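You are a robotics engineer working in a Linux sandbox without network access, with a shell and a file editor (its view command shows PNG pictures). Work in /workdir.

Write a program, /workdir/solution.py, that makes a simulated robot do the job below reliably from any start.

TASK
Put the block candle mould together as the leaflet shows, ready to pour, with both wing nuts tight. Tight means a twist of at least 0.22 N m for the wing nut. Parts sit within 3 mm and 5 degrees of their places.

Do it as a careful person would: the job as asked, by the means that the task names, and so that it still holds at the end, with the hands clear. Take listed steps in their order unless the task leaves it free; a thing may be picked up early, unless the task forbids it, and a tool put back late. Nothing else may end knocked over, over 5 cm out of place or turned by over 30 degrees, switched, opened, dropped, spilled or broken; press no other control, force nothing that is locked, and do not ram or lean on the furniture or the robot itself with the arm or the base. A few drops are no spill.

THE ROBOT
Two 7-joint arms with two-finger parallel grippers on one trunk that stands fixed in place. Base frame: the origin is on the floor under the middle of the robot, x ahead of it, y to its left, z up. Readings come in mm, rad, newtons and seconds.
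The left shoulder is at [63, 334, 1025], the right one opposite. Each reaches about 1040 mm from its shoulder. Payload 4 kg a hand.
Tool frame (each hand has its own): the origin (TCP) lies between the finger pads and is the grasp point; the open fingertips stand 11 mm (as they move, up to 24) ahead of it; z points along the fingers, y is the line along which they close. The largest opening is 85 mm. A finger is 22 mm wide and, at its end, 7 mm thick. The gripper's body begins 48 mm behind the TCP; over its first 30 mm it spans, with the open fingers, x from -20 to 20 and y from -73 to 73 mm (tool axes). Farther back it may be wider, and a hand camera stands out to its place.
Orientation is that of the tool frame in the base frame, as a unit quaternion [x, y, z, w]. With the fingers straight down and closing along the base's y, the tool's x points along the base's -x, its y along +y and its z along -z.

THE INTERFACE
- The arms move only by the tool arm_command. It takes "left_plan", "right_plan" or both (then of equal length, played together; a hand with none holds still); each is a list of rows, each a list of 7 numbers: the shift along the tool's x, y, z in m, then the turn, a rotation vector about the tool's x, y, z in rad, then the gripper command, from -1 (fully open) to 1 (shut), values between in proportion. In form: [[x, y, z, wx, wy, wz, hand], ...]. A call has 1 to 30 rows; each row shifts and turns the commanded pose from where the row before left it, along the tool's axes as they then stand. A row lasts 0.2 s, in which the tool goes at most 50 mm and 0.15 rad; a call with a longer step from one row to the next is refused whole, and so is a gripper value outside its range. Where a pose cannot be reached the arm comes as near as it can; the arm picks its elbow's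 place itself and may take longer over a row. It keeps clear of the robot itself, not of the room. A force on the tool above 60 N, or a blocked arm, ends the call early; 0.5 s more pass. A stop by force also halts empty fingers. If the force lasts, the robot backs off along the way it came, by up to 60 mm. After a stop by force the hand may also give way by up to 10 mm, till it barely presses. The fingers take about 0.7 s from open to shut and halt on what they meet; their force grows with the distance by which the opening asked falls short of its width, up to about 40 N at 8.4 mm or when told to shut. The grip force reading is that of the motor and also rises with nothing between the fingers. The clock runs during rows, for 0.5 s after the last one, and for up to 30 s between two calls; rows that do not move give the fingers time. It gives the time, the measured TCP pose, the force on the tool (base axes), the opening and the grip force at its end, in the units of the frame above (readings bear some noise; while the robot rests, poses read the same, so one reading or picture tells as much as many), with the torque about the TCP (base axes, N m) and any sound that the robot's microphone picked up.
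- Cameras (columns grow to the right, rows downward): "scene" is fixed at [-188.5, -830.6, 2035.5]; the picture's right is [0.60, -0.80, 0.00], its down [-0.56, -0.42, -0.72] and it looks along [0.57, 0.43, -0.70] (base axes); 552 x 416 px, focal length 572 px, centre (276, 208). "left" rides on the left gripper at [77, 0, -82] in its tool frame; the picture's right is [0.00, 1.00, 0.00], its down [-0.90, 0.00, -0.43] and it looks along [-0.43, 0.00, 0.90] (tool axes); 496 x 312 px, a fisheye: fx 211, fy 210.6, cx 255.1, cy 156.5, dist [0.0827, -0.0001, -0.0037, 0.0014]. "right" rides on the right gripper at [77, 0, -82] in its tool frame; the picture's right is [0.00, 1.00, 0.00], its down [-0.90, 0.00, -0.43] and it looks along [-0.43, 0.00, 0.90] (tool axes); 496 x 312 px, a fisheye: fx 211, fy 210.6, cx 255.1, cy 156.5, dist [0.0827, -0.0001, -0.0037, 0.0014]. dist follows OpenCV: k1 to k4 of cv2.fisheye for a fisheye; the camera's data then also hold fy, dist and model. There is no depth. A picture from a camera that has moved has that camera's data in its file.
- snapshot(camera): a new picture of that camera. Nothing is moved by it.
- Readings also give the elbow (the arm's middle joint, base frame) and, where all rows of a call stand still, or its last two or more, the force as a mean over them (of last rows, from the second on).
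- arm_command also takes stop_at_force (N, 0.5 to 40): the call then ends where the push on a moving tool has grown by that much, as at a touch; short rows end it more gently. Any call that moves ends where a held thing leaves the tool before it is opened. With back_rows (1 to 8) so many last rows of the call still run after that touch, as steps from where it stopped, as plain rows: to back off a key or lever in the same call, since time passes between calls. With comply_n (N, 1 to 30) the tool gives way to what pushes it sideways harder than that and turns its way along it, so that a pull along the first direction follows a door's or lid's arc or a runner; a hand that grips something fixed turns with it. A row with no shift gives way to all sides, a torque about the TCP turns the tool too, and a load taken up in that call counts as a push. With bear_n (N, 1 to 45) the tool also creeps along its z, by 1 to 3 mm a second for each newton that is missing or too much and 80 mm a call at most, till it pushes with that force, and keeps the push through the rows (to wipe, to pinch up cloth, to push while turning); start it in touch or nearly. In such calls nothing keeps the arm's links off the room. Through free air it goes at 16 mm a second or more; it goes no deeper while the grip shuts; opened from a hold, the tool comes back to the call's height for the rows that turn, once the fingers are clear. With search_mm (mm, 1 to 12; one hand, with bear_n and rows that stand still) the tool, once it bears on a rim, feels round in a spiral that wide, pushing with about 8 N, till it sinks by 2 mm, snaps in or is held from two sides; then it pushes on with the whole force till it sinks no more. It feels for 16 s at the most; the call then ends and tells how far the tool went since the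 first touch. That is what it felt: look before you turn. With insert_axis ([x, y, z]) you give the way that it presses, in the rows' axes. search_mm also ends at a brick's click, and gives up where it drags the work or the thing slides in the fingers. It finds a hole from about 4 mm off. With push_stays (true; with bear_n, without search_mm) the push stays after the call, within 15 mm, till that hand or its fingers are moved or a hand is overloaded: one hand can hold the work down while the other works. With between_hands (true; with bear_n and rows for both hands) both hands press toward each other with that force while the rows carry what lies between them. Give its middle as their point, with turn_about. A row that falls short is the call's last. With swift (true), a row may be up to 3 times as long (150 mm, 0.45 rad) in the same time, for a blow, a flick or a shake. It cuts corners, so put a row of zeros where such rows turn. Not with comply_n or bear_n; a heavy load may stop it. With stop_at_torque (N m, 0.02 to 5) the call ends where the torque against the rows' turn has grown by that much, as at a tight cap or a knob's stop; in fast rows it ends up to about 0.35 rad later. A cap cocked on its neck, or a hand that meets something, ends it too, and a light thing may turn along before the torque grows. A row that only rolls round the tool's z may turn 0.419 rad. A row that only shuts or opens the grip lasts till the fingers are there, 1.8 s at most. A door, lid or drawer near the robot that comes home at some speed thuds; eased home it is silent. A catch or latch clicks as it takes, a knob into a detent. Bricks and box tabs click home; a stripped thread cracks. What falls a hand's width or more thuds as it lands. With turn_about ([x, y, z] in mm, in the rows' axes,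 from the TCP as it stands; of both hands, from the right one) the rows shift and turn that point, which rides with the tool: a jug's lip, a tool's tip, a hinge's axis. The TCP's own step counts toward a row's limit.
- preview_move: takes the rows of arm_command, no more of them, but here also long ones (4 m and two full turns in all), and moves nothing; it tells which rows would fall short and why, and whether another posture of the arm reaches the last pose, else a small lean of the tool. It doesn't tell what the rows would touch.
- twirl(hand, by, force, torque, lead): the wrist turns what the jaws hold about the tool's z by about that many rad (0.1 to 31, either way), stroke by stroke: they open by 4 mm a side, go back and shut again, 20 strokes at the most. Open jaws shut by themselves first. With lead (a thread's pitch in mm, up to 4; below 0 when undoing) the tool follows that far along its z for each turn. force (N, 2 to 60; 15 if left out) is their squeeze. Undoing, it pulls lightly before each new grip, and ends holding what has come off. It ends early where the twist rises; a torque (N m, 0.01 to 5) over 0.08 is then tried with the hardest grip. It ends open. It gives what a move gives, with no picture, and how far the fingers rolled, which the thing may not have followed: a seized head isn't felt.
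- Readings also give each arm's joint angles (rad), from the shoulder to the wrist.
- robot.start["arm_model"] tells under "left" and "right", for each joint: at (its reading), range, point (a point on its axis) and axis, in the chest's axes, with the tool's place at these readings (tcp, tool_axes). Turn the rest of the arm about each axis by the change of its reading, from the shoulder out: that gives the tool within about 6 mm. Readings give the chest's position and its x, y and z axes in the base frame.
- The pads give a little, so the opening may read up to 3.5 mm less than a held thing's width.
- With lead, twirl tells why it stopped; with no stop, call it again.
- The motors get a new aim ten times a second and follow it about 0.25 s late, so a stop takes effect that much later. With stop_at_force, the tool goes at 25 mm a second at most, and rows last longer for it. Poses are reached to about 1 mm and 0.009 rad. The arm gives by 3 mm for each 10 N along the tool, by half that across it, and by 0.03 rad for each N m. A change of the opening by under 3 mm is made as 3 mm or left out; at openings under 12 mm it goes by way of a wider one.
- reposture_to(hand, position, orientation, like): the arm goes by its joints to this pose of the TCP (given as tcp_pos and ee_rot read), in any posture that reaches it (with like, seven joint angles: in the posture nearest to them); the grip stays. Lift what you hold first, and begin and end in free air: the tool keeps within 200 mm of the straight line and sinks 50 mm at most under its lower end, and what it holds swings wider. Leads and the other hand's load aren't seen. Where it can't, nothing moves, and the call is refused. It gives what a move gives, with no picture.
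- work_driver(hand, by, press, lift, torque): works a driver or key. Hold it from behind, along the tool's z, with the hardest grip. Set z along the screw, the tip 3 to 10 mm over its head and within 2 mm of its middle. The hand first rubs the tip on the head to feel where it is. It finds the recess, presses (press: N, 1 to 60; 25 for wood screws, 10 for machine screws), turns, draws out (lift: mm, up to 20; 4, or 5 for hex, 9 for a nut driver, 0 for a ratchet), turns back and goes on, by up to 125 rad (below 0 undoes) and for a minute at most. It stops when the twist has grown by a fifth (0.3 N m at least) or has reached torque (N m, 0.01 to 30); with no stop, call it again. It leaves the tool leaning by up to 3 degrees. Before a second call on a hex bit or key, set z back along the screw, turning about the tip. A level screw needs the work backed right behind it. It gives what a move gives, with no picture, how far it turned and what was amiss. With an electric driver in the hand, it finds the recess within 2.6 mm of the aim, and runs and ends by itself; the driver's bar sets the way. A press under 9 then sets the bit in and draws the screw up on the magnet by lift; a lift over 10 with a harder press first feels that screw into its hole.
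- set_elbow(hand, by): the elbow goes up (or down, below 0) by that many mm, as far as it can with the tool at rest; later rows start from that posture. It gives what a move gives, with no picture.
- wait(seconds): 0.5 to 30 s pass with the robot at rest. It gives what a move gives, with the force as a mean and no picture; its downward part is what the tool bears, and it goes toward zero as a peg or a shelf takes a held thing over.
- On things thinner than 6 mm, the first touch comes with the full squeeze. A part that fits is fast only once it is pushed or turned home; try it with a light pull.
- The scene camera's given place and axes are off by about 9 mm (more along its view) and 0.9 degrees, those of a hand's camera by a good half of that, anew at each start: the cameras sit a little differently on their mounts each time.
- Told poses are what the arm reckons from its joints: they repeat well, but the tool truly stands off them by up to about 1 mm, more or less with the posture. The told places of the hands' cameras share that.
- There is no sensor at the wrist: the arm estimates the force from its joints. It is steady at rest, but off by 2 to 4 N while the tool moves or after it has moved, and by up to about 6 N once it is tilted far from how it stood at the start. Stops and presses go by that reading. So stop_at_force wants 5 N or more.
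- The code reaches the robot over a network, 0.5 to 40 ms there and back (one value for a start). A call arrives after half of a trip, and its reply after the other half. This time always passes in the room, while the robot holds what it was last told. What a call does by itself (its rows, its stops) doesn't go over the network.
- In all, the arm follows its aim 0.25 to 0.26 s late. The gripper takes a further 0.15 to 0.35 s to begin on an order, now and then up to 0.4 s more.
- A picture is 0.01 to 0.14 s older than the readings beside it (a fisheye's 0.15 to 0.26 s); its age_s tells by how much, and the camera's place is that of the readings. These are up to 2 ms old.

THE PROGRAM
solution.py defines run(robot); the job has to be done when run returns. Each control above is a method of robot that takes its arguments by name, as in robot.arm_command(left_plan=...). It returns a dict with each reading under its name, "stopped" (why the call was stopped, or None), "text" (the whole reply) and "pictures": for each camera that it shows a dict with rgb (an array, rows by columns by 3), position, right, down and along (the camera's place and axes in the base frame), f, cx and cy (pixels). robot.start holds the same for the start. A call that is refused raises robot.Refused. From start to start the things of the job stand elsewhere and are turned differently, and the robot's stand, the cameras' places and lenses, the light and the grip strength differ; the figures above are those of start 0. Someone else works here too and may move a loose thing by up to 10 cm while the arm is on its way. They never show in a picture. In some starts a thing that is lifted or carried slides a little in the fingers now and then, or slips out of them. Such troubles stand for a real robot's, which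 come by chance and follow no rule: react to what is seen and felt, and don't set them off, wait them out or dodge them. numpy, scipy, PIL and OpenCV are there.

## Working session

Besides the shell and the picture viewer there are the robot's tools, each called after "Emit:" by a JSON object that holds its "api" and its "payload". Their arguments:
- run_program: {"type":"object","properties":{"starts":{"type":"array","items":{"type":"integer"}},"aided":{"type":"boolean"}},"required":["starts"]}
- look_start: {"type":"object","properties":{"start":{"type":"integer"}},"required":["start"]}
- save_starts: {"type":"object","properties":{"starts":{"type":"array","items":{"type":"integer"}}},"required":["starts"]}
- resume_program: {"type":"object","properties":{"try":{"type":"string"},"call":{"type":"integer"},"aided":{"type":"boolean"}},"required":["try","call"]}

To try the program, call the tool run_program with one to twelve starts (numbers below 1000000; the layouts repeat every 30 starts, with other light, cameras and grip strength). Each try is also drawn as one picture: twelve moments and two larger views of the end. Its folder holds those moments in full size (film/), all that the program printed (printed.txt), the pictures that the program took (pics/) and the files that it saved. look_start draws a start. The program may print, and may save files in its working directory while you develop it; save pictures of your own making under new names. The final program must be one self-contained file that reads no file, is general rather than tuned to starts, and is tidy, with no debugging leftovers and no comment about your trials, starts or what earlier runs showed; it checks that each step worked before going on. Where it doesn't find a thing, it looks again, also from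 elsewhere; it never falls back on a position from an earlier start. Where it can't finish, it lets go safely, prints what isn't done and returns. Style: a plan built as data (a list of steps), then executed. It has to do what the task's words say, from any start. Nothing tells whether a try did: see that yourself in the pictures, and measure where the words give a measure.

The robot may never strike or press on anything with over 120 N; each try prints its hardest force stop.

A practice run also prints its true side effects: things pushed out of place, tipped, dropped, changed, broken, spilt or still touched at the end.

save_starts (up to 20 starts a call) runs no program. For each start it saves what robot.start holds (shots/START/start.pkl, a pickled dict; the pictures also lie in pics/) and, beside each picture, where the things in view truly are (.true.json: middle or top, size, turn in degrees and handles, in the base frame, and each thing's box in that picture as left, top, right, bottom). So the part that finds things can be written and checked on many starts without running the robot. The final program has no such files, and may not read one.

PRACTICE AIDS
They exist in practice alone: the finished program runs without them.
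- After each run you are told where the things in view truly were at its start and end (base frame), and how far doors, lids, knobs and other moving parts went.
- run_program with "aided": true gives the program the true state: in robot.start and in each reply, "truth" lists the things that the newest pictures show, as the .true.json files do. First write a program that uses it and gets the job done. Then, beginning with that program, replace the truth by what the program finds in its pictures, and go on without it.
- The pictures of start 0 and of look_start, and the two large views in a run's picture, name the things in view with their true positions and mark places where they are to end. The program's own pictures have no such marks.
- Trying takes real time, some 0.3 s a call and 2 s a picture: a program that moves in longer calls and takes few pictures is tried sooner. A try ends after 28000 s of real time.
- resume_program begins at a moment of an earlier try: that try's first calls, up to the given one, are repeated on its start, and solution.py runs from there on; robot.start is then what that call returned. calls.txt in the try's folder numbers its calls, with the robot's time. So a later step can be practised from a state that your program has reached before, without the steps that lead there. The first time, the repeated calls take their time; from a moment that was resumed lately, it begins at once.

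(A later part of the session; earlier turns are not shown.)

```bash
cd /workdir && cat src/f_job.py
```

```text
# --------------------------------------------------------------------------- job

WORKSPACE = (490, 870, -640, 310)
NUT_REACH = 634.0    # level distance from the shoulder up to which an upright hand can turn a nut
NUT_TORQUE = 0.45    # N m
ATTEMPTS = 5
FEEL = np.array([(0, 0)] + [(radius * np.cos(angle), radius * np.sin(angle))
                            for radius, count in ((1, 6), (2, 10)) for angle in np.arange(count) * 2 * np.pi / count])
# How a held part may have moved between the pads: sinkings and turns to try, play in the fit, and the credit given to it.
SLIDES = [([0], [0], (1, 0.7, 0.5, 0.03, 0.03, 0.1), 1.0),
          (np.arange(-5, 9.1, 0.5), [0], (1, 0.7, 1, 0.03, 0.3, 0.1), 0.9),
          (range(-5, 10), range(-16, 17), (1.5, 0.7, 1.5, 0.3, 2, 0.5), 0.75)]


def around(pose, radius=140):
    x, y = pose[:2, 3]
    return x - radius, x + radius, y - radius, y + radius


class Job:
    """What is known of the parts, and the things that the right hand does with them."""

    def __init__(self, robot):
        self.arm, self.left_arm = Arm(robot, "right"), Arm(robot, "left")
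        self.vision = Vision(kit())
        self.base = self.vision.parts[0]
        self.filled = []                       # places that are taken
        self.origin = None                     # where the held part came from

    # ---- moving

    def load(self):
        return next((part for part in self.vision.parts if part.held), None)

    def body(self):
        """Points on the hand and on what it holds, in the tool frame."""
        part = self.load()
        carried = [apply(part.pose, skin(part.shape.solids, 8))] if part else []
        return np.vstack([hand_points(self.arm.opening), *carried])

    def way_up(self, tool):
        tops = [apply(part.pose, part.shape.solids[:, 1])[:, 2].max() for part in self.vision.standing() if part.grips]
        return ascent(tool, self.body(), max([CRUISE] + [top - TABLE + 15 for top in tops]))

    def rise(self):
        self.arm.move(*self.way_up(self.arm.tool)[1:])

    def travel(self, goal):
        """Go up, and across to the cruising height over a pose."""
        up, top = self.way_up(self.arm.tool), self.way_up(goal)[-1]
        self.arm.move(*up[1:], *crossing(up[-1], top), stride=45, turn=8.5)
        if offset(self.arm.tool, top) > 5 or np.linalg.norm(difference(self.arm.tool, top)[3:]) > 3:
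            self.arm.reposture(top)

    def descend(self, goal):
        """Come down to a pose, and tell whether the way was free."""
        way = [pose for pose in self.way_up(goal)[:0:-1] if pose[2, 3] < self.arm.tool[2, 3] + 1]
        return not self.arm.move(*way, goal, stride=12, stop_at_force=10)

    # ---- looking

    def view_from(self, x, y, height=245, yaw=0, lean=25):
        self.travel(frame(x, y, TABLE + height) @ pointing(yaw, lean))
        return self.arm.look()

    def overview(self):
        return [self.view_from(525, y) for y in (-510, -350, -190, -30, 130)]

    def locate(self, part, views=()):
        """Find a part near where it was; failing that look from other places, and then all over the table."""
        if part.pose is not None:
            if views and self.vision.find(part, views, around(part.pose)):
                return
            x, y = part.pose[:2, 3]
            views = [self.view_from(min(x, 700) - back, y + aside) for back, aside in ((40, 0), (90, 70), (90, -70))]
            if self.vision.find(part, views, around(part.pose)):
                return
        elif self.vision.find(part, views, WORKSPACE):
            return
        views = self.overview()
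        if not self.vision.find(part, views, WORKSPACE):
            views = [self.view_from(600, y, height=215, lean=35) for y in range(200, -600, -130)]
            if not self.vision.find(part, views, WORKSPACE):
                raise Trouble(f"the {part.name} can't be found")

    def update(self, target):
        """Look at a part and those round it, and tell whether any of them has been moved."""
        views, before = [self.arm.look()], {part: part.pose for part in self.vision.standing()}
        for part in before:
            near = np.hypot(*(part.pose - target.pose)[:2, 3]) < 200
            if part is not target and near and self.vision.in_sight(views[0], part, part.pose, part.shape.inside).mean() > 0.6:
                if not self.vision.refined(part, views, part.pose)[1]:
                    self.vision.find(part, views, around(part.pose))
        self.locate(target, views)
        return any(offset(part.pose, pose) > 5 or abs(wrapped(heading(part.pose) - heading(pose))) > 6
                   for part, pose in before.items())

    def update_from_above(self, part):
        x, y = part.pose[:2, 3]
        self.arm.grip(OPEN)
        self.travel(frame(min(x, 700) - 40, y, TABLE + 245) @ pointing(0, 25))
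        return self.update(part)

    def survey(self):
        """Find the base, learn from it how the camera sits on the hand, and then find the other parts."""
        vision, base = self.vision, self.base
        for _ in range(3):
            wide = self.overview()
            self.locate(base, wide)
            x, y = base.pose[:2, 3]
            close = [self.view_from(*(frame(x, y, 0, yaw) @ (-back, 0, 0, 1))[:2], height, yaw, lean)
                     for yaw, lean, height, back in ((70, 15, 180, 10), (35, 40, 185, 30), (0, 25, 220, 0),
                                                     (-35, 40, 185, 30), (-70, 15, 180, 10))]
            vision.mount = CAMERA
            base.pose = vision.fit(base, close, base.pose, UPRIGHT, (8, 6, 4, 3, 2), calibrate=True)
            base.pose = vision.fit(base, close + wide, base.pose, UPRIGHT, (3, 2, 1.5, 1.5), calibrate=True)
            if min(vision.match(base, [view], base.pose) for view in close + wide[2:3]) > CONFIRMED:
                break
        else:
            raise Trouble("the pictures of the base don't agree")
        for part in vision.parts[1:]:
            self.locate(part, wide)

    def sight_load(self, view, afresh):
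        """Measure how the held part lies in the fingers; afresh, allow for its having slid.  Tell whether it fits."""
        vision, part = self.vision, self.load()
        pads, down = frame(z=fingertip(self.arm.width) - 8), -view.tool[2, :3] * (1, 0, 1)
        options = []
        for sinkings, turnings, play, credit in SLIDES[:3 if afresh else 1]:
            moves = twist([(*sunk * down, 0, turn, 0) for sunk, turn in product(sinkings, turnings)])
            pose = vision.sweep(part, [view], part.pose, pads @ moves @ np.linalg.inv(pads) @ part.pose)
            pose = vision.fit(part, [view], pose, play, pivot=np.linalg.inv(part.pose) @ pads)
            options.append((credit * max((vision.hits(part, [view], pose) - 1 / 3).sum(), 0), pose))
        pose = max(options, key=lambda option: option[0])[1]
        if vision.match(part, [view], pose) > CONFIRMED:
            part.pose = pose
            return True
        return False

    def sight_base(self, view):
        """Make the pose of the mould exact, and tell whether it was still in its place."""
        vision, base = self.vision, self.base
        pose = vision.fit(base, [view], vision.sweep(base, [view], base.pose, base.pose @ NUDGES),
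                          (1.5, 1.5, 0, 0, 0, 1), prior=base.pose)
        if vision.match(base, [view], pose) > CONFIRMED:
            base.pose = pose
            return True
        self.locate(base, [view])
        return False

    # ---- taking and leaving

    def take(self, hold):
        """Close the fingers on a part; False if things have moved, so that it has to be planned anew."""
        part, grip, arm = hold.part, hold.grip, self.arm
        part.pose = part.pose @ frame(yaw=hold.turn * (part is not self.base))
        arm.grip(OPEN)
        self.travel(part.pose @ hold.tool)
        if self.update(part):
            return False
        self.travel(part.pose @ hold.tool)
        arm.grip(grip.width + grip.spare)
        if self.descend(within_reach(raised(part.pose @ hold.tool, 28))):
            view = arm.look()
            pose = self.vision.fit(part, [view], part.pose, (2, 2, 0, 0, 0, 2 * (part.shape.period != ROUND)))
            if self.vision.match(part, [view], pose) > CONFIRMED:
                part.pose, goal = pose, pose @ hold.tool
                arm.settle(raised(goal, grip.top - grip.low + 4), tolerance=0.6)
                arm.move(goal, stride=4, stop_at_force=8)
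                if offset(arm.tool, goal) < 2.5:
                    arm.grip(max(grip.width - grip.squeeze, 0))
                    if abs(arm.width - grip.width) < 3.5:
                        return True
                    arm.grip(grip.width + grip.spare)
        self.rise()
        return False

    def lift(self, hold):
        part = hold.part
        self.origin = part.pose
        part.pose, part.held, self.arm.loaded = np.linalg.inv(self.arm.tool) @ part.pose, True, True
        part.shape = part.gripped(hold.grip)

    def release(self, opening):
        part = self.load()
        part.pose, part.shape = self.arm.tool @ part.pose, part.free_shape
        part.held = self.arm.loaded = False
        self.arm.grip(opening)
        return part

    def set_down(self, pose, opening):
        """Stand the held part at a pose, and let go of it there."""
        part = self.load()
        self.travel(pose @ np.linalg.inv(part.pose))
        self.sight_load(self.arm.look(), True)
        goal = pose @ np.linalg.inv(part.pose)
        if self.descend(raised(goal, 6)):
            self.arm.move(raised(goal, -1), stride=2, stop_at_force=6)
        self.release(opening).pose = pose
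        self.rise()

    def make_room(self, parts, places, lead):
        """Move a part that can't go to the mould from where it stands to a free spot from which it can."""
        x, y = self.base.pose[:2, 3]
        spots = sorted(product(range(545, 700, 30), range(-150, 200, 30)),
                       key=lambda spot: np.hypot(spot[0] - 580, spot[1] - y - 180))
        for part, spot, yaw in product(parts, spots, (0, 90, 180, 270)):
            pose, there = frame(*spot, TABLE, heading(self.base.pose) + yaw), part.pose
            if self.vision.room(apply(pose, skin(part.shape.solids, 8)), but=part) < 20:
                continue
            hold = best_hold(self.vision, [part], np.eye(4), [pose], 0)
            part.pose = pose
            onward = hold and best_hold(self.vision, [part], self.base.pose, places, lead)
            part.pose = there
            if onward:
                if self.take(hold):
                    self.lift(hold)
                    self.set_down(pose, hold.grip.width + hold.grip.spare)
                return
        raise Trouble(f"there is no room to take the {parts[0].name}")

    # ---- fitting

    def aim(self, hold, seat):
        """Bring the held part to just over its place, correcting the way by what the camera shows."""
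        part = hold.part

        def hover():
            return raised(self.base.pose @ hold.place @ frame(seat.aside) @ np.linalg.inv(part.pose), seat.lead + 4)

        self.travel(hover())
        view = self.arm.look()
        self.sight_load(view, np.ptp(part.shape.solids[..., 2]) < 30)
        if not self.sight_base(view):
            return False
        self.travel(hover())
        if not self.descend(hover()):
            return False
        for _ in range(3):
            view = self.arm.look()
            self.sight_load(view, False)
            if not self.sight_base(view):
                return False
            error = difference(self.arm.tool, hover())
            if np.linalg.norm(error[:3]) < 2 and np.linalg.norm(error[3:]) < 1.5:
                return True
            self.arm.settle(hover())
        return False

    def lower(self, hold, seat, spots):
        """Lower the held part into its place, trying some spots round it if it is stopped short."""
        arm, place = self.arm, self.base.pose @ hold.place
        goal, height = place @ np.linalg.inv(hold.part.pose), seat.lead + 2
        if seat.aside:
            arm.move(raised(place @ frame(seat.aside) @ np.linalg.inv(hold.part.pose), height), stride=4)
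        for spot in spots:
            shifted = frame(*spot * seat.feel) @ goal
            arm.settle(raised(shifted, height))
            try:
                arm.move(raised(shifted, seat.short - 1.5), stride=2, stop_at_force=6)
            except Slipped:
                return True      # it is left on its way in; the check that follows tells whether it sits
            gap = (arm.tool - goal)[2, 3]
            if gap < seat.short + seat.snug:
                return True
            height = gap + 3
            arm.move(raised(arm.tool, 3))
        return False

    def insert(self, hold, seat):
        """Put the held part in its place and let go of it."""
        for spots in (FEEL[:1], FEEL[:7], FEEL[:1], FEEL, FEEL):
            if self.aim(hold, seat) and self.lower(hold, seat, spots):
                self.release(hold.grip.width + hold.grip.slack)
                self.rise()
                return
            self.rise()
        raise Trouble(f"the {hold.part.name} doesn't go into its place")

    def inspect(self, part, place):
        """Look at a part that has been put on the mould, and tell whether it is at this place on the base."""
        vision, base = self.vision, self.base
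        self.arm.grip(OPEN)
        x, y = (base.pose @ place)[:2, 3]
        views = [self.view_from(x - 10, y + side, 180, -0.75 * side, 25) for side in (-40, 40)]
        part.pose = base.pose @ place
        base.pose = vision.fit(base, views, base.pose, (1.5, 1.5, 0, 0, 0, 1))
        pose = base.pose @ place
        if part.name == "nut":
            pose = vision.sweep(part, views, pose, pose @ twist([(0, 0, 0, 0, 0, turn) for turn in range(-90, 90, 4)]))
        part.pose = vision.fit(part, views, pose, (1, 1, 0.5, 0, 0, 2 * (part.shape.period != ROUND)))
        return vision.match(part, views, part.pose) > CONFIRMED + 0.1 and offset(part.pose, pose) < 3

    def bring(self, parts, places, seat):
        """Take one of the parts to one of the places and leave it there; return the hold by which that went."""
        for _ in range(3 * ATTEMPTS):
            try:
                hold = best_hold(self.vision, parts, self.base.pose, places, seat.lead, seat.short)
                if hold is None:
                    if not any([self.update_from_above(part) for part in parts]):
                        self.make_room(parts, places, seat.lead)
                elif self.take(hold):
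                    self.lift(hold)
                    self.insert(hold, seat)
                    return hold
            except Slipped:
                self.recover()
        raise Trouble(f"the {parts[0].name} can't be brought to its place")

    def put(self, name, seat):
        """Put a part of this name in a free place of its seat, and from then on treat it as a piece of the mould."""
        parts = [part for part in self.vision.parts if part.name == name]
        free = [place for place in seat.places if not any(np.allclose(place, taken) for taken in self.filled)]
        for _ in range(ATTEMPTS):
            hold = self.bring(parts, [place @ frame(yaw=turn) for place in free for turn in turns(seat.period)], seat)
            if (not seat.finish or seat.finish(self, hold)) and self.inspect(hold.part, hold.place):
                self.filled.append(min(free, key=lambda place: np.abs(place - hold.place).sum()))
                found = frame(*hold.place[:3, 3], heading(hold.part.pose) - heading(self.base.pose))
                self.base.shape = self.base.shape.joined(hold.part.shape, found if name == "nut" else hold.place, seat.landmark)
                self.vision.parts.remove(hold.part)
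                return
            self.locate(hold.part)
        raise Trouble(f"the {name} doesn't stay in its place")

    def recover(self):
        """Find a part again that has slipped out of the fingers."""
        part = self.load()
        if part:
            x, y = self.release(self.arm.width + 20).pose[:2, 3]
            part.pose = frame(x, y, TABLE, heading(part.pose))
            self.rise()
            self.arm.grip(OPEN)
            self.locate(part)

    def press(self, goal, opening):
        """Push down with the fingertips till the tool is at a pose, and tell whether it got there."""
        arm = self.arm
        for _ in range(3):
            arm.grip(opening)
            self.travel(goal)
            if self.descend(raised(goal, 18)):
                arm.settle(raised(goal, 18))
                for depth in (3, 4, 6, 8, 10, 12):
                    if arm.move(raised(goal, -depth), stride=2, stop_at_force=40) or (arm.tool - goal)[2, 3] < 0:
                        break
            gap = (arm.tool - goal)[2, 3]
            arm.move(raised(arm.tool, 10), stride=3)
            self.rise()
            if -4 < gap < 1.8:
                return True
        return False

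    def press_seal(self, hold):
        """Push the seal home with a fingertip on each of two opposite corners, so that it stays level."""
        place, pusher = self.base.pose @ hold.place, Grip(64, 12, 13, (0,), (50, 130, 230, 310))
        best = min((Hold(hold.part, pusher, 0, pusher.tool(yaw, 0)) for yaw in pusher.yaws),
                   key=lambda option: awkwardness(place @ option.tool) + cramp(self.vision, option, place, 0, 0))
        return self.press(place @ best.tool, pusher.width)

    def press_half(self, hold):
        """Push a half home with shut fingers on the wall by which it was held."""
        return self.press(raised(self.base.pose @ hold.place @ hold.tool, hold.grip.top - hold.grip.low), 0)

    def tighten(self, hold):
        """Run a nut down its stud by half turns of the upright hand, till it is tight."""
        arm, nut = self.arm, hold.part
        if not self.inspect(nut, raised(hold.place, 6)):
            return False
        hub = frame(*(self.base.pose @ hold.place)[:3, 3]) @ Grip(14, 2, 10, ()).tool(0, 0)
        axis, first, last = frame(*hub[:3, 3]), bearing(hub) + 90, bearing(hub) - 90
        yaw, height = last + 10 + (heading(nut.pose) - last - 10) % 180, 6.0

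        def at(yaw, height):
            return raised(axis, height) @ pointing(yaw, 0)

        arm.grip(44)
        self.travel(at(yaw, height))
        if not self.descend(at(yaw, height + 16)):
            raise Blocked("something is in the way over the nut")
        arm.settle(at(yaw, height + 16))
        arm.move(at(yaw, height), stride=4, stop_at_force=8)
        stops = 0
        for _ in range(24):
            arm.settle(at(yaw, height), tolerance=0.6)
            arm.grip(0)
            if abs(arm.width - 14) > 3:
                raise Trouble("the nut isn't between the fingers")
            turn = yaw - last
            count = int(turn / (11 if height < 1.6 else 22)) + 1
            stopped = arm.play([[0, 0, turn / 360 / count, 0, 0, turn / count]] * count, stop_at_torque=NUT_TORQUE)
            reached = last + (tool_yaw(arm.tool) - last + 45) % 360 - 45
            height, stops = max(height - (yaw - reached) / 360, 0), (stops + 1) * stopped
            arm.grip(44)
            if stops == 2:
                self.rise()
                return True
            yaw = reached + 180 * (reached < last + 40)
            arm.play([[0, 0, 0, 0, 0, (reached - yaw) / 8]] * 8)
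        raise Trouble("the nut doesn't get tight")

    def draw_near(self):
        """Slide the base nearer by a rod if that is too far away to turn a nut on."""
        base = self.base
        for _ in range(2 * ATTEMPTS):
            rods = {x: (base.pose @ (x, 0, 0, 1))[:2] - SHOULDER[:2] for x in (-ROD, ROD)}
            x, way = max(rods.items(), key=lambda rod: np.hypot(*rod[1]))
            excess = np.hypot(*way) - NUT_REACH
            if excess < 0:
                return
            options = [replace(hold, cost=hold.cost + cramp(self.vision, hold, base.pose, hold.grip.spare, 0))
                       for hold in holds(base) if hold.grip.at[0] == x and not hold.turn]
            hold = min(options, key=lambda option: option.cost, default=None)
            if hold is None or hold.cost == np.inf:
                break
            if self.take(hold):
                pull = frame(*-way * min(excess + 3, 25) / np.hypot(*way))
                self.arm.move(pull @ self.arm.tool, stride=3, stop_at_force=35)
                self.arm.grip(hold.grip.width + hold.grip.slack)
                self.rise()
                self.arm.grip(OPEN)
                self.locate(base)
        raise Trouble("the base stands too far away")

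    def get_ready(self):
        self.left_arm.unfold(330, 400)
        self.arm.unfold(450, -330)

    def withdraw(self):
        """Put back what is held, and take the hand away from the parts."""
        if self.load():
            self.set_down(self.origin, self.arm.width + 12)
        elif self.arm.opening < self.arm.width:
            self.arm.grip(self.arm.width + 12)
        self.travel(frame(450, -330, TABLE + 300) @ pointing(0, 0))


# -------------------------------------------------------------------------- plan

HALF = Seat((frame(z=20), frame(z=20, yaw=180)), lead=12, period=360, aside=4, snug=6, finish=Job.press_half, feel=0.9)
NUT = Seat((frame(-ROD, z=120), frame(ROD, z=120)), lead=13, period=ROUND, short=6, finish=Job.tighten, feel=0.8)

PLAN = [
    ("unfold the arms", Job.get_ready),
    ("find the parts", Job.survey),
    ("put the seal over the boss", Job.put, "seal",
     Seat((frame(z=16),), lead=17, short=17.5, finish=Job.press_seal, landmark=True)),
    ("stand the first half in the seal", Job.put, "half", HALF),
    ("stand the second half in the seal", Job.put, "half", HALF),
    ("slide the wide band on", Job.put, "wide band", Seat((frame(z=48),), lead=34, landmark=True)),
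    ("slide the narrow band on", Job.put, "narrow band", Seat((frame(z=82),), lead=28, landmark=True)),
    ("have the studs within reach", Job.draw_near),
    ("lay the bridge on the studs", Job.put, "bridge", Seat((frame(z=110),), lead=23, period=360, feel=0.9)),
    ("screw the first wing nut tight", Job.put, "nut", NUT),
    ("screw the second wing nut tight", Job.put, "nut", NUT),
    ("push the wick pin in", Job.put, "pin", Seat((frame(z=23),), lead=97, period=ROUND, feel=1.5)),
    ("set the funnel in", Job.put, "funnel", Seat((frame(POUR, z=106),), lead=14, period=ROUND, feel=2)),
]


def run(robot):
    job = Job(robot)
    for index, (_, action, *arguments) in enumerate(PLAN):
        try:
            action(job, *arguments)
        except (Trouble, robot.Refused) as trouble:
            print(f"Stopped, as {trouble}. Not done:", "; ".join(step[0] for step in PLAN[index:]))
            break
    else:
        print("The mould is ready to pour.")
    try:
        job.withdraw()
    except (Trouble, robot.Refused) as trouble:
        print(f"The hand is not clear, as {trouble}.")
```

```bash
cd /workdir && cat dev/footer.py && cat dev/x3.py && cat dev/t16.py && cat dev/drops.py && cat lg.sh && cat dev/embed.py
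```

```text
# ------------------------------------------------------------------ development only
import pickle, time, traceback, os
np.set_printoptions(suppress=True, precision=2, linewidth=250)
_L = open('log.txt', 'a'); _N = [0]; _J = [None]; _depth = [0]; _calls = [0]; _last = [{}]
def log(*a): print('  ' * _depth[0], *a, file=_L, flush=True)
def six(p): return np.r_[p[:3, 3], heading(p), tilt(p)]
def _wrap(cls, name, post=None):
    f = getattr(cls, name)
    def g(self, *a, **k):
        log(f'>{name}', *[x if isinstance(x, str) else x.name if isinstance(x, Part) else
            f'{x.part.name} w{x.grip.width} at{x.grip.at} lean{180 - tilt(x.tool):.0f} c{x.cost:.1f}' if isinstance(x, Hold) else '' for x in a], f'[call {_calls[0]} t{_last[0].get("clock")}]')
        _depth[0] += 1
        try:
            r = f(self, *a, **k)
            if post: post(self, r, *a)
            elif isinstance(r, (bool, np.bool_)): log('=', r)
            return r
        except Exception as e:
            log('!!', type(e).__name__, e); raise
        finally: _depth[0] -= 1
    setattr(cls, name, g)
def true_near(name, pose):
    key = {'wide band': 'wide', 'narrow band': 'narrow'}.get(name, name)
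    c = [t for t in _last[0].get('truth_', []) if key in t['name'] and 'yaw' in t]
    if not c: return ''
    t = min(c, key=lambda t: np.hypot(*(np.array(t['centre'][:2]) - (pose @ frame(14.25 * (name == 'half')))[:2, 3])))
    p = frame(*t['centre'][:2], t['foot_top_z'][0], t['yaw']) @ frame(-14.25 * (name == 'half'))
    return f'TRUE {six(p)[:4]} tilt {t["tilt"]}'
def _load(self, r, view, *a):
    p = self.load(); w = view.tool @ p.pose
    log('load', r, six(w), 'm%.2f' % self.vision.match(p, [view], p.pose), 'inhand', difference(np.eye(4), np.linalg.inv(p.pose))[:3], true_near(p.name, w))
_wrap(Job, 'sight_load', _load)
_wrap(Job, 'sight_base', lambda s, r, v: log('base', r, six(s.base.pose), 'm%.2f' % s.vision.match(s.base, [v], s.base.pose), true_near('base', s.base.pose)))
_wrap(Job, 'inspect', lambda s, r, p, place: log('=', r, difference(s.base.pose @ place, p.pose), six(p.pose), 'm%.2f' % _stat[0], true_near(p.name, p.pose)))
_stat = [0]; _mt = Vision.match
def _ma(self, *a):
    _stat[0] = _mt(self, *a); return _stat[0]
Vision.match = _ma
_wrap(Job, 'locate', lambda s, r, p, *a: log('at', six(p.pose), true_near(p.name, p.pose)))
_wrap(Job, 'survey', lambda s, r: log('mount', difference(CAMERA, s.vision.mount)))
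_wrap(Job, 'take', lambda s, r, h: log('=', r, six(h.part.pose), 'w', s.arm.width, true_near(h.part.name, h.part.pose)))
for _n in 'update set_down make_room aim lower insert put recover press press_seal press_half tighten draw_near withdraw'.split(): _wrap(Job, _n)
_wrap(Arm, 'reposture')
_read, _play, _look, _match, _init = Arm.read, Arm.play, Arm.look, Vision.match, Job.__init__
def _rd(self, reply):
    _read(self, reply); t = _last[0].get('truth_', []); _last[0] = dict(reply, truth_=t)
Arm.read = _rd
def _pl(self, steps, **k):
    try: return _play(self, steps, **k)
    finally:
        d = _last[0]; sound = [l for l in d['text'].split('\n') if 'sound' in l or 'hear' in l]
        if k and (d['stopped'] or len(steps) < 0 or 'stop_at_torque' in k) or d['stopped'] or sound:
            log('play', k, np.round(self.tool[:3, 3], 1), 'yaw%.0f' % tool_yaw(self.tool), 'f', d['right_force'], 'T', self.torque, 'w', self.width, (d['stopped'] or '')[:40], sound, *(['SLIP', _J[0].load().name, 'moved', np.round((self.tool @ _J[0].load().pose - _J[0].origin)[:3, 3])] if _J[0] and _J[0].load() and 'left the' in (d['stopped'] or '') else []))
Arm.play = _pl
class _Robot:
    def __init__(s, r): s._r = r; s.start = r.start; s.Refused = r.Refused
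    def __getattr__(s, n):
        def f(**k):
            _calls[0] += 1; d = getattr(s._r, n)(**k)
            if n == 'snapshot': _last[0]['truth_'] = d.get('truth') or []; s.pic = d
            return d
        return f
def _lk(self):
    v = _look(self); j = _J[0]; d = self.robot.pic; _N[0] += 1
    pickle.dump(dict(pic=d['pictures']['right'], p=v.tool[:3, 3], R=v.tool[:3, :3], w=self.width, truth=d.get('truth'),
                     mount=j.vision.mount, parts=[(p.name, p.pose, p.held, {k: getattr(p.shape, k) for k in ('edges', 'solids')}) for p in j.vision.parts]),
                open(f'v{_N[0]:03d}.pkl', 'wb'))
    log(f'view {_N[0]} call {_calls[0]}', np.round(v.tool[:3, 3], 1), 'j', np.round(_last[0]['right_joint angles'], 1))
    return v
Arm.look = _lk
def _state(j):
    b = j.base.shape
    return dict(mount=j.vision.mount, parts=[(p.name, p.pose) for p in j.vision.parts], filled=j.filled, opening=j.arm.opening,
                shape=dict(edges=b.edges, solids=b.solids, inside=b.inside, outside=b.outside, contrast=b.contrast), paint=b.paint.__name__)
def _restore(j, d):
    K = kit(); parts = []
    for name, pose in d['parts']:
        p = [k for k in K if k.name == name][0]; K.remove(p); p.pose = None if pose is None else np.array(pose); parts.append(p)
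    j.vision.parts = parts; j.base = parts[0]; j.vision.mount = np.array(d['mount'])
    j.filled = [np.array(v) for v in d['filled']]; j.arm.opening = d['opening']
    if 'shape' in d: j.base.shape = replace(j.base.shape, paint=globals()[d['paint']], **{k: np.array(v) if k != 'contrast' else v for k, v in d['shape'].items()})
_RESUME = None; _EXP = None; _STOP = 99
def _in(self, robot):
    _init(self, robot); _J[0] = self
    if _RESUME: _restore(self, _RESUME); _calls[0] = _RESUME['call']
Job.__init__ = _in
def _step(i, f):
    def g(job, *a):
        if _RESUME and i < _RESUME['step'] or i >= _STOP: return
        pickle.dump(dict(_state(job), step=i, call=_calls[0]), open(f'state{i}.pkl', 'wb'))
        log(f'=== step {i} call {_calls[0]} t{_last[0].get("clock")}')
        if _EXP:
            _EXP(job); raise SystemExit
        f(job, *a)
    return g
PLAN0 = PLAN
PLAN = [(s[0], _step(i, getattr(Job, s[1].__name__)), *[replace(a, finish=getattr(Job, a.finish.__name__)) if isinstance(a, Seat) and a.finish else a for a in s[2:]]) for i, s in enumerate(PLAN)]
def tru(job, *names):
    job.arm.look()
    for t in _last[0].get('truth_', []):
        if any(n in t['name'] for n in names) and 'yaw' in t: log('TRUE', t['name'], t['centre'], t['yaw'], 'tilt', t['tilt'], t['foot_top_z'])
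    log('tool', np.round(job.arm.tool[:3, 3], 1), 'f', _last[0]['right_force'], 'w', job.arm.width)
_run = run
def run(robot):
    try: _run(_Robot(robot))
    except SystemExit: pass
    except Exception: log(traceback.format_exc()); print(traceback.format_exc()[-600:])
def _drops(job):
    rng = np.random.default_rng(int(abs(job.base.pose[0, 3]) * 1000)); arm = job.arm
    for step in PLAN0:
        if len(step) < 4: continue
        name, seat = step[2:]
        parts = [p for p in job.vision.parts if p.name == name and p.pose is not None and not getattr(p, 'done', 0)]
        places = [place @ frame(yaw=t) for place in seat.places for t in turns(seat.period)]
        try:
            for _ in range(2):
                hold = best_hold(job.vision, parts, job.base.pose, places, seat.lead, seat.short)
                if hold is None or job.take(hold): break
            else: continue
            if hold is None: log('NOHOLD', name); continue
            part = hold.part; part.done = 1; job.lift(hold)
            goal = raised(job.base.pose @ hold.place @ np.linalg.inv(part.pose), seat.lead + 4)
            up = job.way_up(arm.tool); way = up[1:] + crossing(up[-1], job.way_up(goal)[-1])
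            k = int(rng.integers(1, len(up) - 1)) if rng.random() < .8 else int(rng.integers(len(up) - 2, len(way) - 2))
            way = [arm.tool] + way[:k + 4]; rows = []
            for i, (a, b) in enumerate(zip(way, way[1:])):
                d = difference(a, b); n = int(max(np.linalg.norm(d[:3]) / 45, np.linalg.norm(d[3:]) / 8.5)) + 1
                o = arm.opening if i < k else min(hold.grip.width + 9, 85)
                rows += [[*(d[:3] / 1000 / n).tolist(), *np.radians(d[3:] / n).tolist(), float(1 - 2 * o / OPEN)]] * n
            at = way[min(k + 1, len(way) - 1)] @ part.pose
            arm.read(arm.robot.arm_command(right_plan=rows[:30])); arm.opening = o
            job.release(o); part.pose = None; job.rise(); arm.grip(OPEN); arm.robot.wait(seconds=3)
            x, y = at[:2, 3]; x = min(x, 720)
            log('DROP', name, 'from', np.round(at[:3, 3]), 'origin', np.round(job.origin[:3, 3]), 'first', _N[0] + 1)
            for dx, dy, h, yaw in ((-30, 0, 200, 0), (-60, 70, 190, -35), (-60, -70, 190, 35)):
                job.view_from(x + dx, y + dy, h, yaw)
            key = name.split()[0]
            for t in _last[0].get('truth_', []):
                if key in t['name'] and 'yaw' in t: log('LANDS', t['name'], t['centre'], t['yaw'], 'tilt', t['tilt'], t['foot_top_z'])
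        except Trouble as e:
            log('TROUBLE', name, e)
            if job.load(): p = job.release(OPEN); p.pose = None
            job.rise()
PLAN = PLAN[:2] + [('drops', _drops)]
"""prototype of the search for fallen parts"""
import sys;sys.path.insert(0,'/workdir/dev')
from drops import *
import time
from itertools import product
def filling(solids,n,rng):
    size=solids[:,1]-solids[:,0];k=rng.choice(len(solids),n,p=size.prod(1)/size.prod(1).sum())
    return solids[k,0]+rng.random((n,3))*size[k]
def prep(V,v,part):
    paint=part.shape.paint(*v.image.transpose(2,0,1)).clip(0)
    free=np.zeros(paint.shape,np.float32);cv2.circle(free,(int(v.lens['cx']),int(v.lens['cy'])),int(1.1*v.lens['f']),1,-1)
    free[[0,-1]]=0;free[:,[0,-1]]=0
    for b in v.fingers[:10]:
        cv2.fillConvexPoly(free,cv2.convexHull(np.int32(v.project(apply(np.linalg.inv(V.mount),skin([b],20))))),0)
    free=cv2.erode(free,np.ones((5,5)))
    back=cv2.GaussianBlur(paint*free,(0,0),25)/(cv2.GaussianBlur(free,(0,0),25)+1e-3)
    L=np.tanh((paint-back)/LEVEL[part.name]-.5)*free
    g=np.sqrt(v.slopes[...,0]+v.slopes[...,2]);g=g/(g+12);g=(g-cv2.GaussianBlur(g,(0,0),5))*free
    return np.float32(L),np.float32(g)
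LEVEL={'seal':.3,'wide band':.25,'narrow band':.25,'half':.15,'bridge':.2,'nut':.15,'pin':.15,'funnel':.2}
def search(V,part,views,area,true=None):
    rng=np.random.default_rng(0);sh=part.shape
    body=filling(sh.solids[:3] if part.name=='pin' else sh.solids,60,rng);centre=(body.min(0)+body.max(0))/2;radius=np.sqrt(((body-centre)**2).sum(1).mean())
    rim=sh.outline(np.array([200.,0,50]))[:,:3];rim=rim[rng.permutation(len(rim))[:80]]
    if part.name=='pin': rim=line((0,0,0),(0,0,97))[:,:3]
    maps=[prep(V,v,part) for v in views];cams=[np.linalg.inv(v.tool@V.mount) for v in views]
    spots=np.stack(np.mgrid[area[0]:area[1]:4,area[2]:area[3]:4,TABLE+5:TABLE+130:5],-1).astype(float);spots=spots.reshape(-1,spots.shape[2],3)
    sc=sum(np.sqrt(sample(cv2.GaussianBlur(L.clip(0),(0,0),.6*radius),v.project(apply(c,spots)))) for (L,g),v,c in zip(maps,views,cams)).ravel();spots=spots.reshape(-1,3)
    seeds=[]
    for _ in range(12):
        p=spots[sc.argmax()];sc[np.linalg.norm(spots-p,axis=1)<2*radius+15]=0
        if V.room(p[None],but=part)>3: seeds.append(p)
        if len(seeds)==3: break
    def score(poses,blur):
        tot=0
        for (L,g),v,c in zip(maps,views,cams):
            px=v.project(apply(c@poses,body-centre));d=px-px.mean(1,keepdims=True);cov=np.einsum('nia,nib->nab',d,d)/len(body)
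            area=np.sqrt(np.linalg.det(cov))*(np.linalg.norm((c@poses)[:,:3,3],axis=1)/v.lens['f']/radius)**2
            tot=tot+sample(cv2.GaussianBlur(L,(0,0),blur),px).mean(1)*area*3+EW*sample(cv2.GaussianBlur(g,(0,0),blur),v.project(apply(c@poses,rim-centre))).mean(1)
        return tot
    found=[]
    for p in seeds:
        poses=twist(np.hstack([p+rng.normal(0,.2*radius,(6000,3)),Rotation.random(6000,rng).as_rotvec(degrees=True)]))
        sc=score(poses,1.5);keep=[]
        ax=poses[:,:3,2];ax2=poses[:,:3,0]
        for _ in range(16):
            k=sc.argmax();keep.append(poses[k]);dx=ax2@ax2[k]
            sc[(ax@ax[k]>.87)&((dx if sh.period==360 else abs(dx) if sh.period==180 else 1)>.8)]=-9
        poses=np.array(keep)
        for spread,blur in ((1,1.5),(.7,1.2),(.5,1),(.35,.8),(.2,.6)):
            kids=poses[:,None]@twist(np.r_[np.zeros((1,6)),rng.normal(0,spread,(199,6))*(3,3,3,8,8,8)])
            sc=score(kids.reshape(-1,4,4),blur).reshape(len(poses),-1);poses=kids[np.arange(len(poses)),sc.argmax(1)]
        found+=list(zip(sc.max(1),poses@frame(*-centre)))
    found=sorted(found,key=lambda f:-f[0])[:12];res=[]
    for s,pose in found:
        for spread in (.5,.25):
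            pose=V.sweep(part,views,pose,pose@frame(*centre)@twist(np.r_[np.zeros((1,6)),rng.normal(0,spread,(399,6))*(3,3,3,8,8,8)])@frame(*-centre))
        pose=V.fit(part,views,pose,(5,5,5,10,10,10*(sh.period!=ROUND)),pivot=frame(*centre))
        h=V.hits(part,views,pose);s2=score((pose@frame(*centre))[None],.6)[0]
        res.append((s2*max((h-1/3).sum(),0),s2,h.mean() if len(h) else 0,pose))
    return sorted(res,key=lambda r:-r[0])
EW=2
if __name__=='__main__':
    K={p.name:p for p in kit()};ims=[]
    for d in D:
        t=d['truth']
        if not t or t['centre'][2]<900 or d['name'].split()[0] not in sys.argv[1].split(',') or (t['tilt']<=3)!=('up' in sys.argv): continue
        V,v=scene(d['run'],d['n']);views=[v]+[scene(d['run'],d['n']+k)[1] for k in (1,2)]
        part=[p for p in V.parts if p.name==d['name'] and p.pose is None][-1];part.shape=K[part.name].shape
        for p in V.parts[:1]: p.shape=K[p.name].shape
        t0=time.time();x,y=t['centre'][:2];res=search(V,part,views,(x-70,x+70,y-70,y+70))
        def e(r): return np.linalg.norm(apply(r[3],[C[part.name]])[0]-t['centre']),min(abs(tilt(r[3])-t['tilt']),abs(180-tilt(r[3])-t['tilt']) if 'band' in part.name or part.name=='bridge' else 999)
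        good=[i for i,r in enumerate(res) if e(r)[0]<3.5 and e(r)[1]<8]
        if not res: print(d['run'][9:],d['n'],'none');continue
        print(d['run'][9:],d['n'],d['name'][:6],'t%d'%t['tilt'],'OK ' if good[:1]==[0] else 'BAD','e%.1f/%.0f'%e(res[0]),'s%.2f m%.2f'%res[0][1:3],'rank',good[:1],['s%.2f m%.2f'%res[i][1:3] for i in good[:1] if i],'%.0fs'%(time.time()-t0),flush=True)
        ims.append(draw(V,v,[(part,res[0][3])],2,(124,110),v.project(apply(np.linalg.inv(v.tool@V.mount),[t['centre']]))[0],'%s:%d t%d'%(d['run'][9:],d['n'],t['tilt'])))
    cv2.imwrite('view/%s.png'%sys.argv[1][:3],grid(ims,6))
"""the induced drops: list of dicts(run,name,n,at,truth)"""
import sys;sys.path.insert(0,'/workdir/dev')
from sv import *
import re,os
C={'half':(14.25,0,45),'seal':(0,0,6),'wide band':(0,0,7),'narrow band':(0,0,7),'bridge':(0,0,5),'nut':(0,0,10.5),'pin':(0,0,56.5),'funnel':(0,0,33.5)}
def drops(pat='026'):
    out=[]
    for f in sorted(glob.glob(f'/workdir/runs/{pat}_*/log.txt')):
        run=f.split('/')[-2]
        for l in open(f):
            m=re.match(r'\s*DROP (.*) from \[(.*)\] origin \[(.*)\] first (\d+)',l)
            if not m: continue
            d=dict(run=run,name=m[1],at=np.array(m[2].split(),float),n=int(m[4]));key=m[1].split()[0]
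            P=[pickle.load(open(f'/workdir/runs/{run}/v{k:03d}.pkl','rb')) for k in (d['n']-2,d['n'],d['n']+1,d['n']+2)]
            T=[t for p in P[1:] for t in p['truth'] if key in t['name'] and 'yaw' in t]
            known=[apply(q[1],[C[q[0]]])[0] for q in P[1]['parts'] if q[0]==m[1] and q[1] is not None]
            known+=[o['truth']['centre'] for o in out if o['run']==run and o['name']==m[1] and o['truth']]
            T=[t for t in T if not any(np.linalg.norm(np.array(k)-t['centre'])<6 for k in known)]
            d['truth']=min(T,key=lambda t:np.hypot(*(t['centre']-d['at'])[:2])) if T else None
            out.append(d)
    return out
if not os.path.exists('/workdir/dev/drops.pkl'): pickle.dump(drops(),open('/workdir/dev/drops.pkl','wb'))
D=pickle.load(open('/workdir/dev/drops.pkl','rb'))
if __name__=='__main__':
    ims=[]
    for d in D:
        t=d['truth']
        if t and t['tilt']>3 and d['name'].split()[0] in sys.argv[1].split(','):
            V,v=scene(d['run'],d['n']);c=v.project(apply(np.linalg.inv(v.tool@V.mount),[t['centre']]))[0]
            ims.append(draw(V,v,[],2,(124,110),c,'%s:%d t%d'%(d['run'][9:],d['n'],t['tilt'])))
    cv2.imwrite('view/a.png',grid(ims,6))
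#!/bin/bash
# lg.sh RUN [from-step] [lines]: compact log
sed -n "/=== step ${2:-2} /,\$p" /workdir/runs/$1/log.txt | grep -v '^ *view\|>sight\|>update\|>locate\|>insert\|>put\|^ *base True\|Q0.45.*\[\]$' | sed "s/  */ /g; s/\[ /[/g; s/\. / /g; s/\.\]/]/g; s/stopped in row//; s/(right hand): //; s/{'stop_at_force': /F/; s/{'stop_at_torque': /Q/; s/ w[0-9.]* at([^)]*)//; s/ \[\]\$//" | grep -v '^ play Q.*w 1[34].[0-9]$' | cut -c1-150 | head -${3:-400}
import sys,pickle,numpy as np
def plain(x):
    if isinstance(x,np.ndarray): return np.round(x,6).tolist()
    if isinstance(x,dict): return {k:plain(v) for k,v in x.items()}
    if isinstance(x,(list,tuple)): return [plain(v) for v in x]
    return float(x) if isinstance(x,np.floating) else x
d=pickle.load(open(f'/workdir/runs/{sys.argv[1]}/state{sys.argv[2]}.pkl','rb'))
print('_RESUME =',repr(plain(d)));print('resume at call',d['call'],file=sys.stderr)
```

```bash
cd /workdir && ls runs | tail -40 && cat dev/sv.py
```

```text
018_start4
019_start4
020_start4
021_start4
022_start0
022_start4
022_start7
023_start0
023_start4
023_start7
024_start0
024_start13
024_start2
024_start22
024_start4
024_start7
025_start1
025_start10
025_start14
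025_start18
025_start2
025_start3
025_start5
025_start6
025_start8
025_start9
026_start11
026_start12
026_start15
026_start16
026_start17
026_start19
026_start20
026_start21
026_start23
026_start24
026_start25
026_start26
027_start1
028_start1
"""show saved views with overlays: sv.py run n1 n2 ... [-p names] [-f zoom] [-s w,h] [-raw]"""
import sys;sys.path.insert(0,'/workdir/dev')
from off import *
def scene(run,n):
    v=loadview(f'/workdir/runs/{run}/v{int(n):03d}.pkl');K=kit();parts=[]
    for name,pose,held,sh in v.d['parts']:
        p=[k for k in K if k.name==name][0];K.remove(p);p.pose,p.held=pose,held
        p.shape=replace(p.shape,edges=sh['edges'],solids=sh['solids']);parts.append(p)
    V=Vision(parts);V.mount=v.d['mount'];return V,v
if __name__=='__main__':
    a=sys.argv[1:];opt={}
    for k in ('-p','-f','-s','-c','-n'):
        if k in a: i=a.index(k);opt[k]=a[i+1];del a[i:i+2]
    raw='-raw' in a;a=[x for x in a if x!='-raw'];ims=[];run=a[0]
    for n in a[1:]:
        if '_' in n: run=n;continue
        V,v=scene(run,n);f=float(opt.get('-f',1));size=eval(opt.get('-s','496,312'))
        items=[(p,p.pose) for nm in opt.get('-p','').split(',') if nm for p in V.parts if p.name.startswith(nm) and p.pose is not None]
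        items.sort(key=lambda i:(not i[0].held,np.hypot(*(i[1]-v.tool)[:2,3])))
        c=eval(opt['-c']) if '-c' in opt else None
        if items and c is None:
            px=V.pixels(v,*items[0],items[0][0].shape.edges);c=(px.min(0)+px.max(0))/2
        ims.append(draw(V,v,[] if raw else items,f,size,c if c is not None else (248,156),f'{run[-6:]}:{n}'))
    cv2.imwrite('/workdir/view/a.png',grid(ims,int(opt.get('-n',max(1,int(1500//ims[0].shape[1]))))))
```

```bash
cd /workdir && cat dev/t15.py | head -30; python3 dev/t15.py 024 025 2>&1 | cut -c1-400; cat dev/off.py
```

```text
"""gaps at which the lowering was stopped"""
import re,sys,glob,pickle,numpy as np,collections
SEAT={'seal':916,'half':920,'wide':948,'narrow':982,'bridge':1010,'nut':1020,'pin':923,'funnel':1006};R=collections.defaultdict(list)
for f in sorted(sum((glob.glob(f'runs/{a}*/log.txt') for a in sys.argv[1:]),[])):
    cur=None;low=False
    for l in open(f):
        if '>take' in l: name=l.split('>take ')[1].split()[0];cur=None
        m=re.search(r'view \d+ call \d+ \[(.*?)\]',l)
        if m: tz=float(m[1].split()[2])
        m=re.search(r'load \[(.*?)\]',l)
        if m and 'sight' not in l: dz=tz-float(m[1].split()[2])
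        if '>lower' in l:
            low=True
            if cur is None: cur=[];R[name].append((f.split('/')[1][1:].replace('_start',':'),cur))
            else: cur.append('/')
        elif low and 'play' in l: cur.append('%.0f'%(float(re.search(r'\[(.*?)\]',l)[1].split()[2])-dz-SEAT[name]))
        elif low and re.match(r'\s*(= |!!)',l): low=False;cur+=['ok']*('True' in l)
for k,v in R.items(): print(k,' | '.join(r+' '+','.join(c) for r,c in v if c!=['ok']),'; clean',sum(c==['ok'] for r,c in v))
seal 24:2 14 ; clean 15
half 24:22 2,ok | 24:7 7,/,14,7,8,8,8,8,7,/,ok | 25:1 5,ok | 25:18 8,/,ok | 25:6 3,ok | 25:8 7,/,14,7,7,8,7,8,8 | 25:9 8,/,7,8,7,8,7,7,7,/,8,/,ok | 25:9 9,9,9,9,9,9,9,/,3,ok ; clean 21
wide 24:22 22,/,22,23,19,19,ok | 24:4 4,ok | 25:1 34,/,33,35,34,ok | 25:14 2,ok | 25:18 35,/,ok | 25:2 1,ok | 25:5 0,ok ; clean 6
narrow 24:7 26,/,ok | 25:18 1,ok | 25:2 1,ok | 25:5 26,/,26,ok ; clean 9
bridge 24:13 9,/,9,9,8,12,9,8,8,/,9,/,8,8,9,9,8,ok | 24:22 8,/,8,8,4,4,ok | 24:4 9,/,7,1,ok | 25:1 8,/,8,8,8,8,9,12,13,/,8,/,8,8,ok | 25:10 9,/,9,9,9,ok | 25:14 8,/,ok | 25:18 8,/,9,8,11,12,8,9,1,ok | 25:2 4,/,ok | 25:3 8,/,9,1,ok | 25:5 9,/,5,5,5,6,8 ; clean 3
nut 24:0 6,ok | 24:13 7,ok | 24:22 7,ok | 25:1 6,ok | 25:10 9,ok | 25:14 6,ok | 25:18 9,ok | 25:3 6,ok ; clean 12
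pin 24:0 97,/,97,ok | 24:7 9,/,ok | 25:10 0,ok | 25:6 97,/,97,98,97,1,ok ; clean 5
funnel 25:10 14,/,ok | 25:14 4,ok | 25:3 17,17,17,17,17,17,17,/,17,/,17,17,18,17,4,ok | 25:6 3,ok ; clean 2
"""offline access to the program's modules"""
import glob,pickle,sys,types,numpy as np,cv2
np.set_printoptions(suppress=True,precision=2,linewidth=200)
code=''.join(open(f).read() for f in sorted(glob.glob('/workdir/src/[a-y]_*.py')))
S=types.ModuleType('sol');sys.modules['sol']=S;exec(compile(code,'sol','exec'),S.__dict__)
globals().update({k:v for k,v in S.__dict__.items() if not k.startswith('__')})
def loadview(f):
    d=pickle.load(open(f,'rb'));T=np.eye(4);T[:3,:3]=d['R'];T[:3,3]=d['p'];v=View(d['pic'],T,d['w']);v.truth=d.get('truth');v.name=f;v.d=d;return v
def gam(im,g=.75): return (255*(np.clip(im,0,255)/255.)**g).astype(np.uint8)
def grid(ims,n):
    ims=list(ims)
    while len(ims)%n: ims.append(np.zeros_like(ims[0]))
    return np.vstack([np.hstack(ims[i:i+n]) for i in range(0,len(ims),n)])
def draw(V,v,items,f=4,size=(100,100),centre=None,txt=''):
    """items: (part,pose) pairs"""
    im=gam(cv2.resize(v.image[...,::-1],None,fx=f,fy=f,interpolation=cv2.INTER_CUBIC));c=None
    for k,(part,pose) in enumerate(items):
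        P,n=V.visible_edges(v,part,pose);uv=v.project(apply(V.from_camera(v,part,pose),P))
        if c is None: a=v.project(apply(V.from_camera(v,part,pose),part.shape.edges[:,:3]));c=(a.min(0)+a.max(0))/2
        for p in uv: cv2.circle(im,tuple(np.int32(np.round(((p+.5)*f-.5)*16))),18,[(0,255,0),(0,0,255),(255,0,255),(255,255,0)][k%4],-1,cv2.LINE_AA,4)
    if centre is not None: c=centre
    x=int(np.clip(c[0]-size[0]/2,0,496-size[0]));y=int(np.clip(c[1]-size[1]/2,0,312-size[1]))
    im=im[int(y*f):int(y*f)+int(size[1]*f),int(x*f):int(x*f)+int(size[0]*f)].copy();cv2.putText(im,txt,(4,16),0,.5,(0,255,255),1,cv2.LINE_AA);return im

def tpose(t):
    n=t['name'];P=frame(t['centre'][0],t['centre'][1],t['foot_top_z'][0],t['yaw'])
    if 'half' in n: P=P@frame(-14.25)
    if 'leaflet' in n: P=P@frame(0,-96)
    return P
def truths(views):
    T={}
    for v in views:
        for t in v.truth:
            if 'yaw' not in t: continue
            L=T.setdefault(t['name'],[])
            if not any(np.hypot(*(np.array(t['centre'][:2])-u['centre'][:2]))<15 for u in L): L.append(t)
    return T
def err(part,pose,T,name):
    ds=[difference(tpose(t),pose) for t in T[name]];d=min(ds,key=lambda d:np.hypot(*d[:2]))
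    if part.shape.period: 
        t=T[name][int(np.argmin([np.hypot(*d[:2]) for d in ds]))];a=wrapped(heading(pose)-t['yaw'],part.shape.period)
    else: a=0
    return np.r_[d[:3],a]
```

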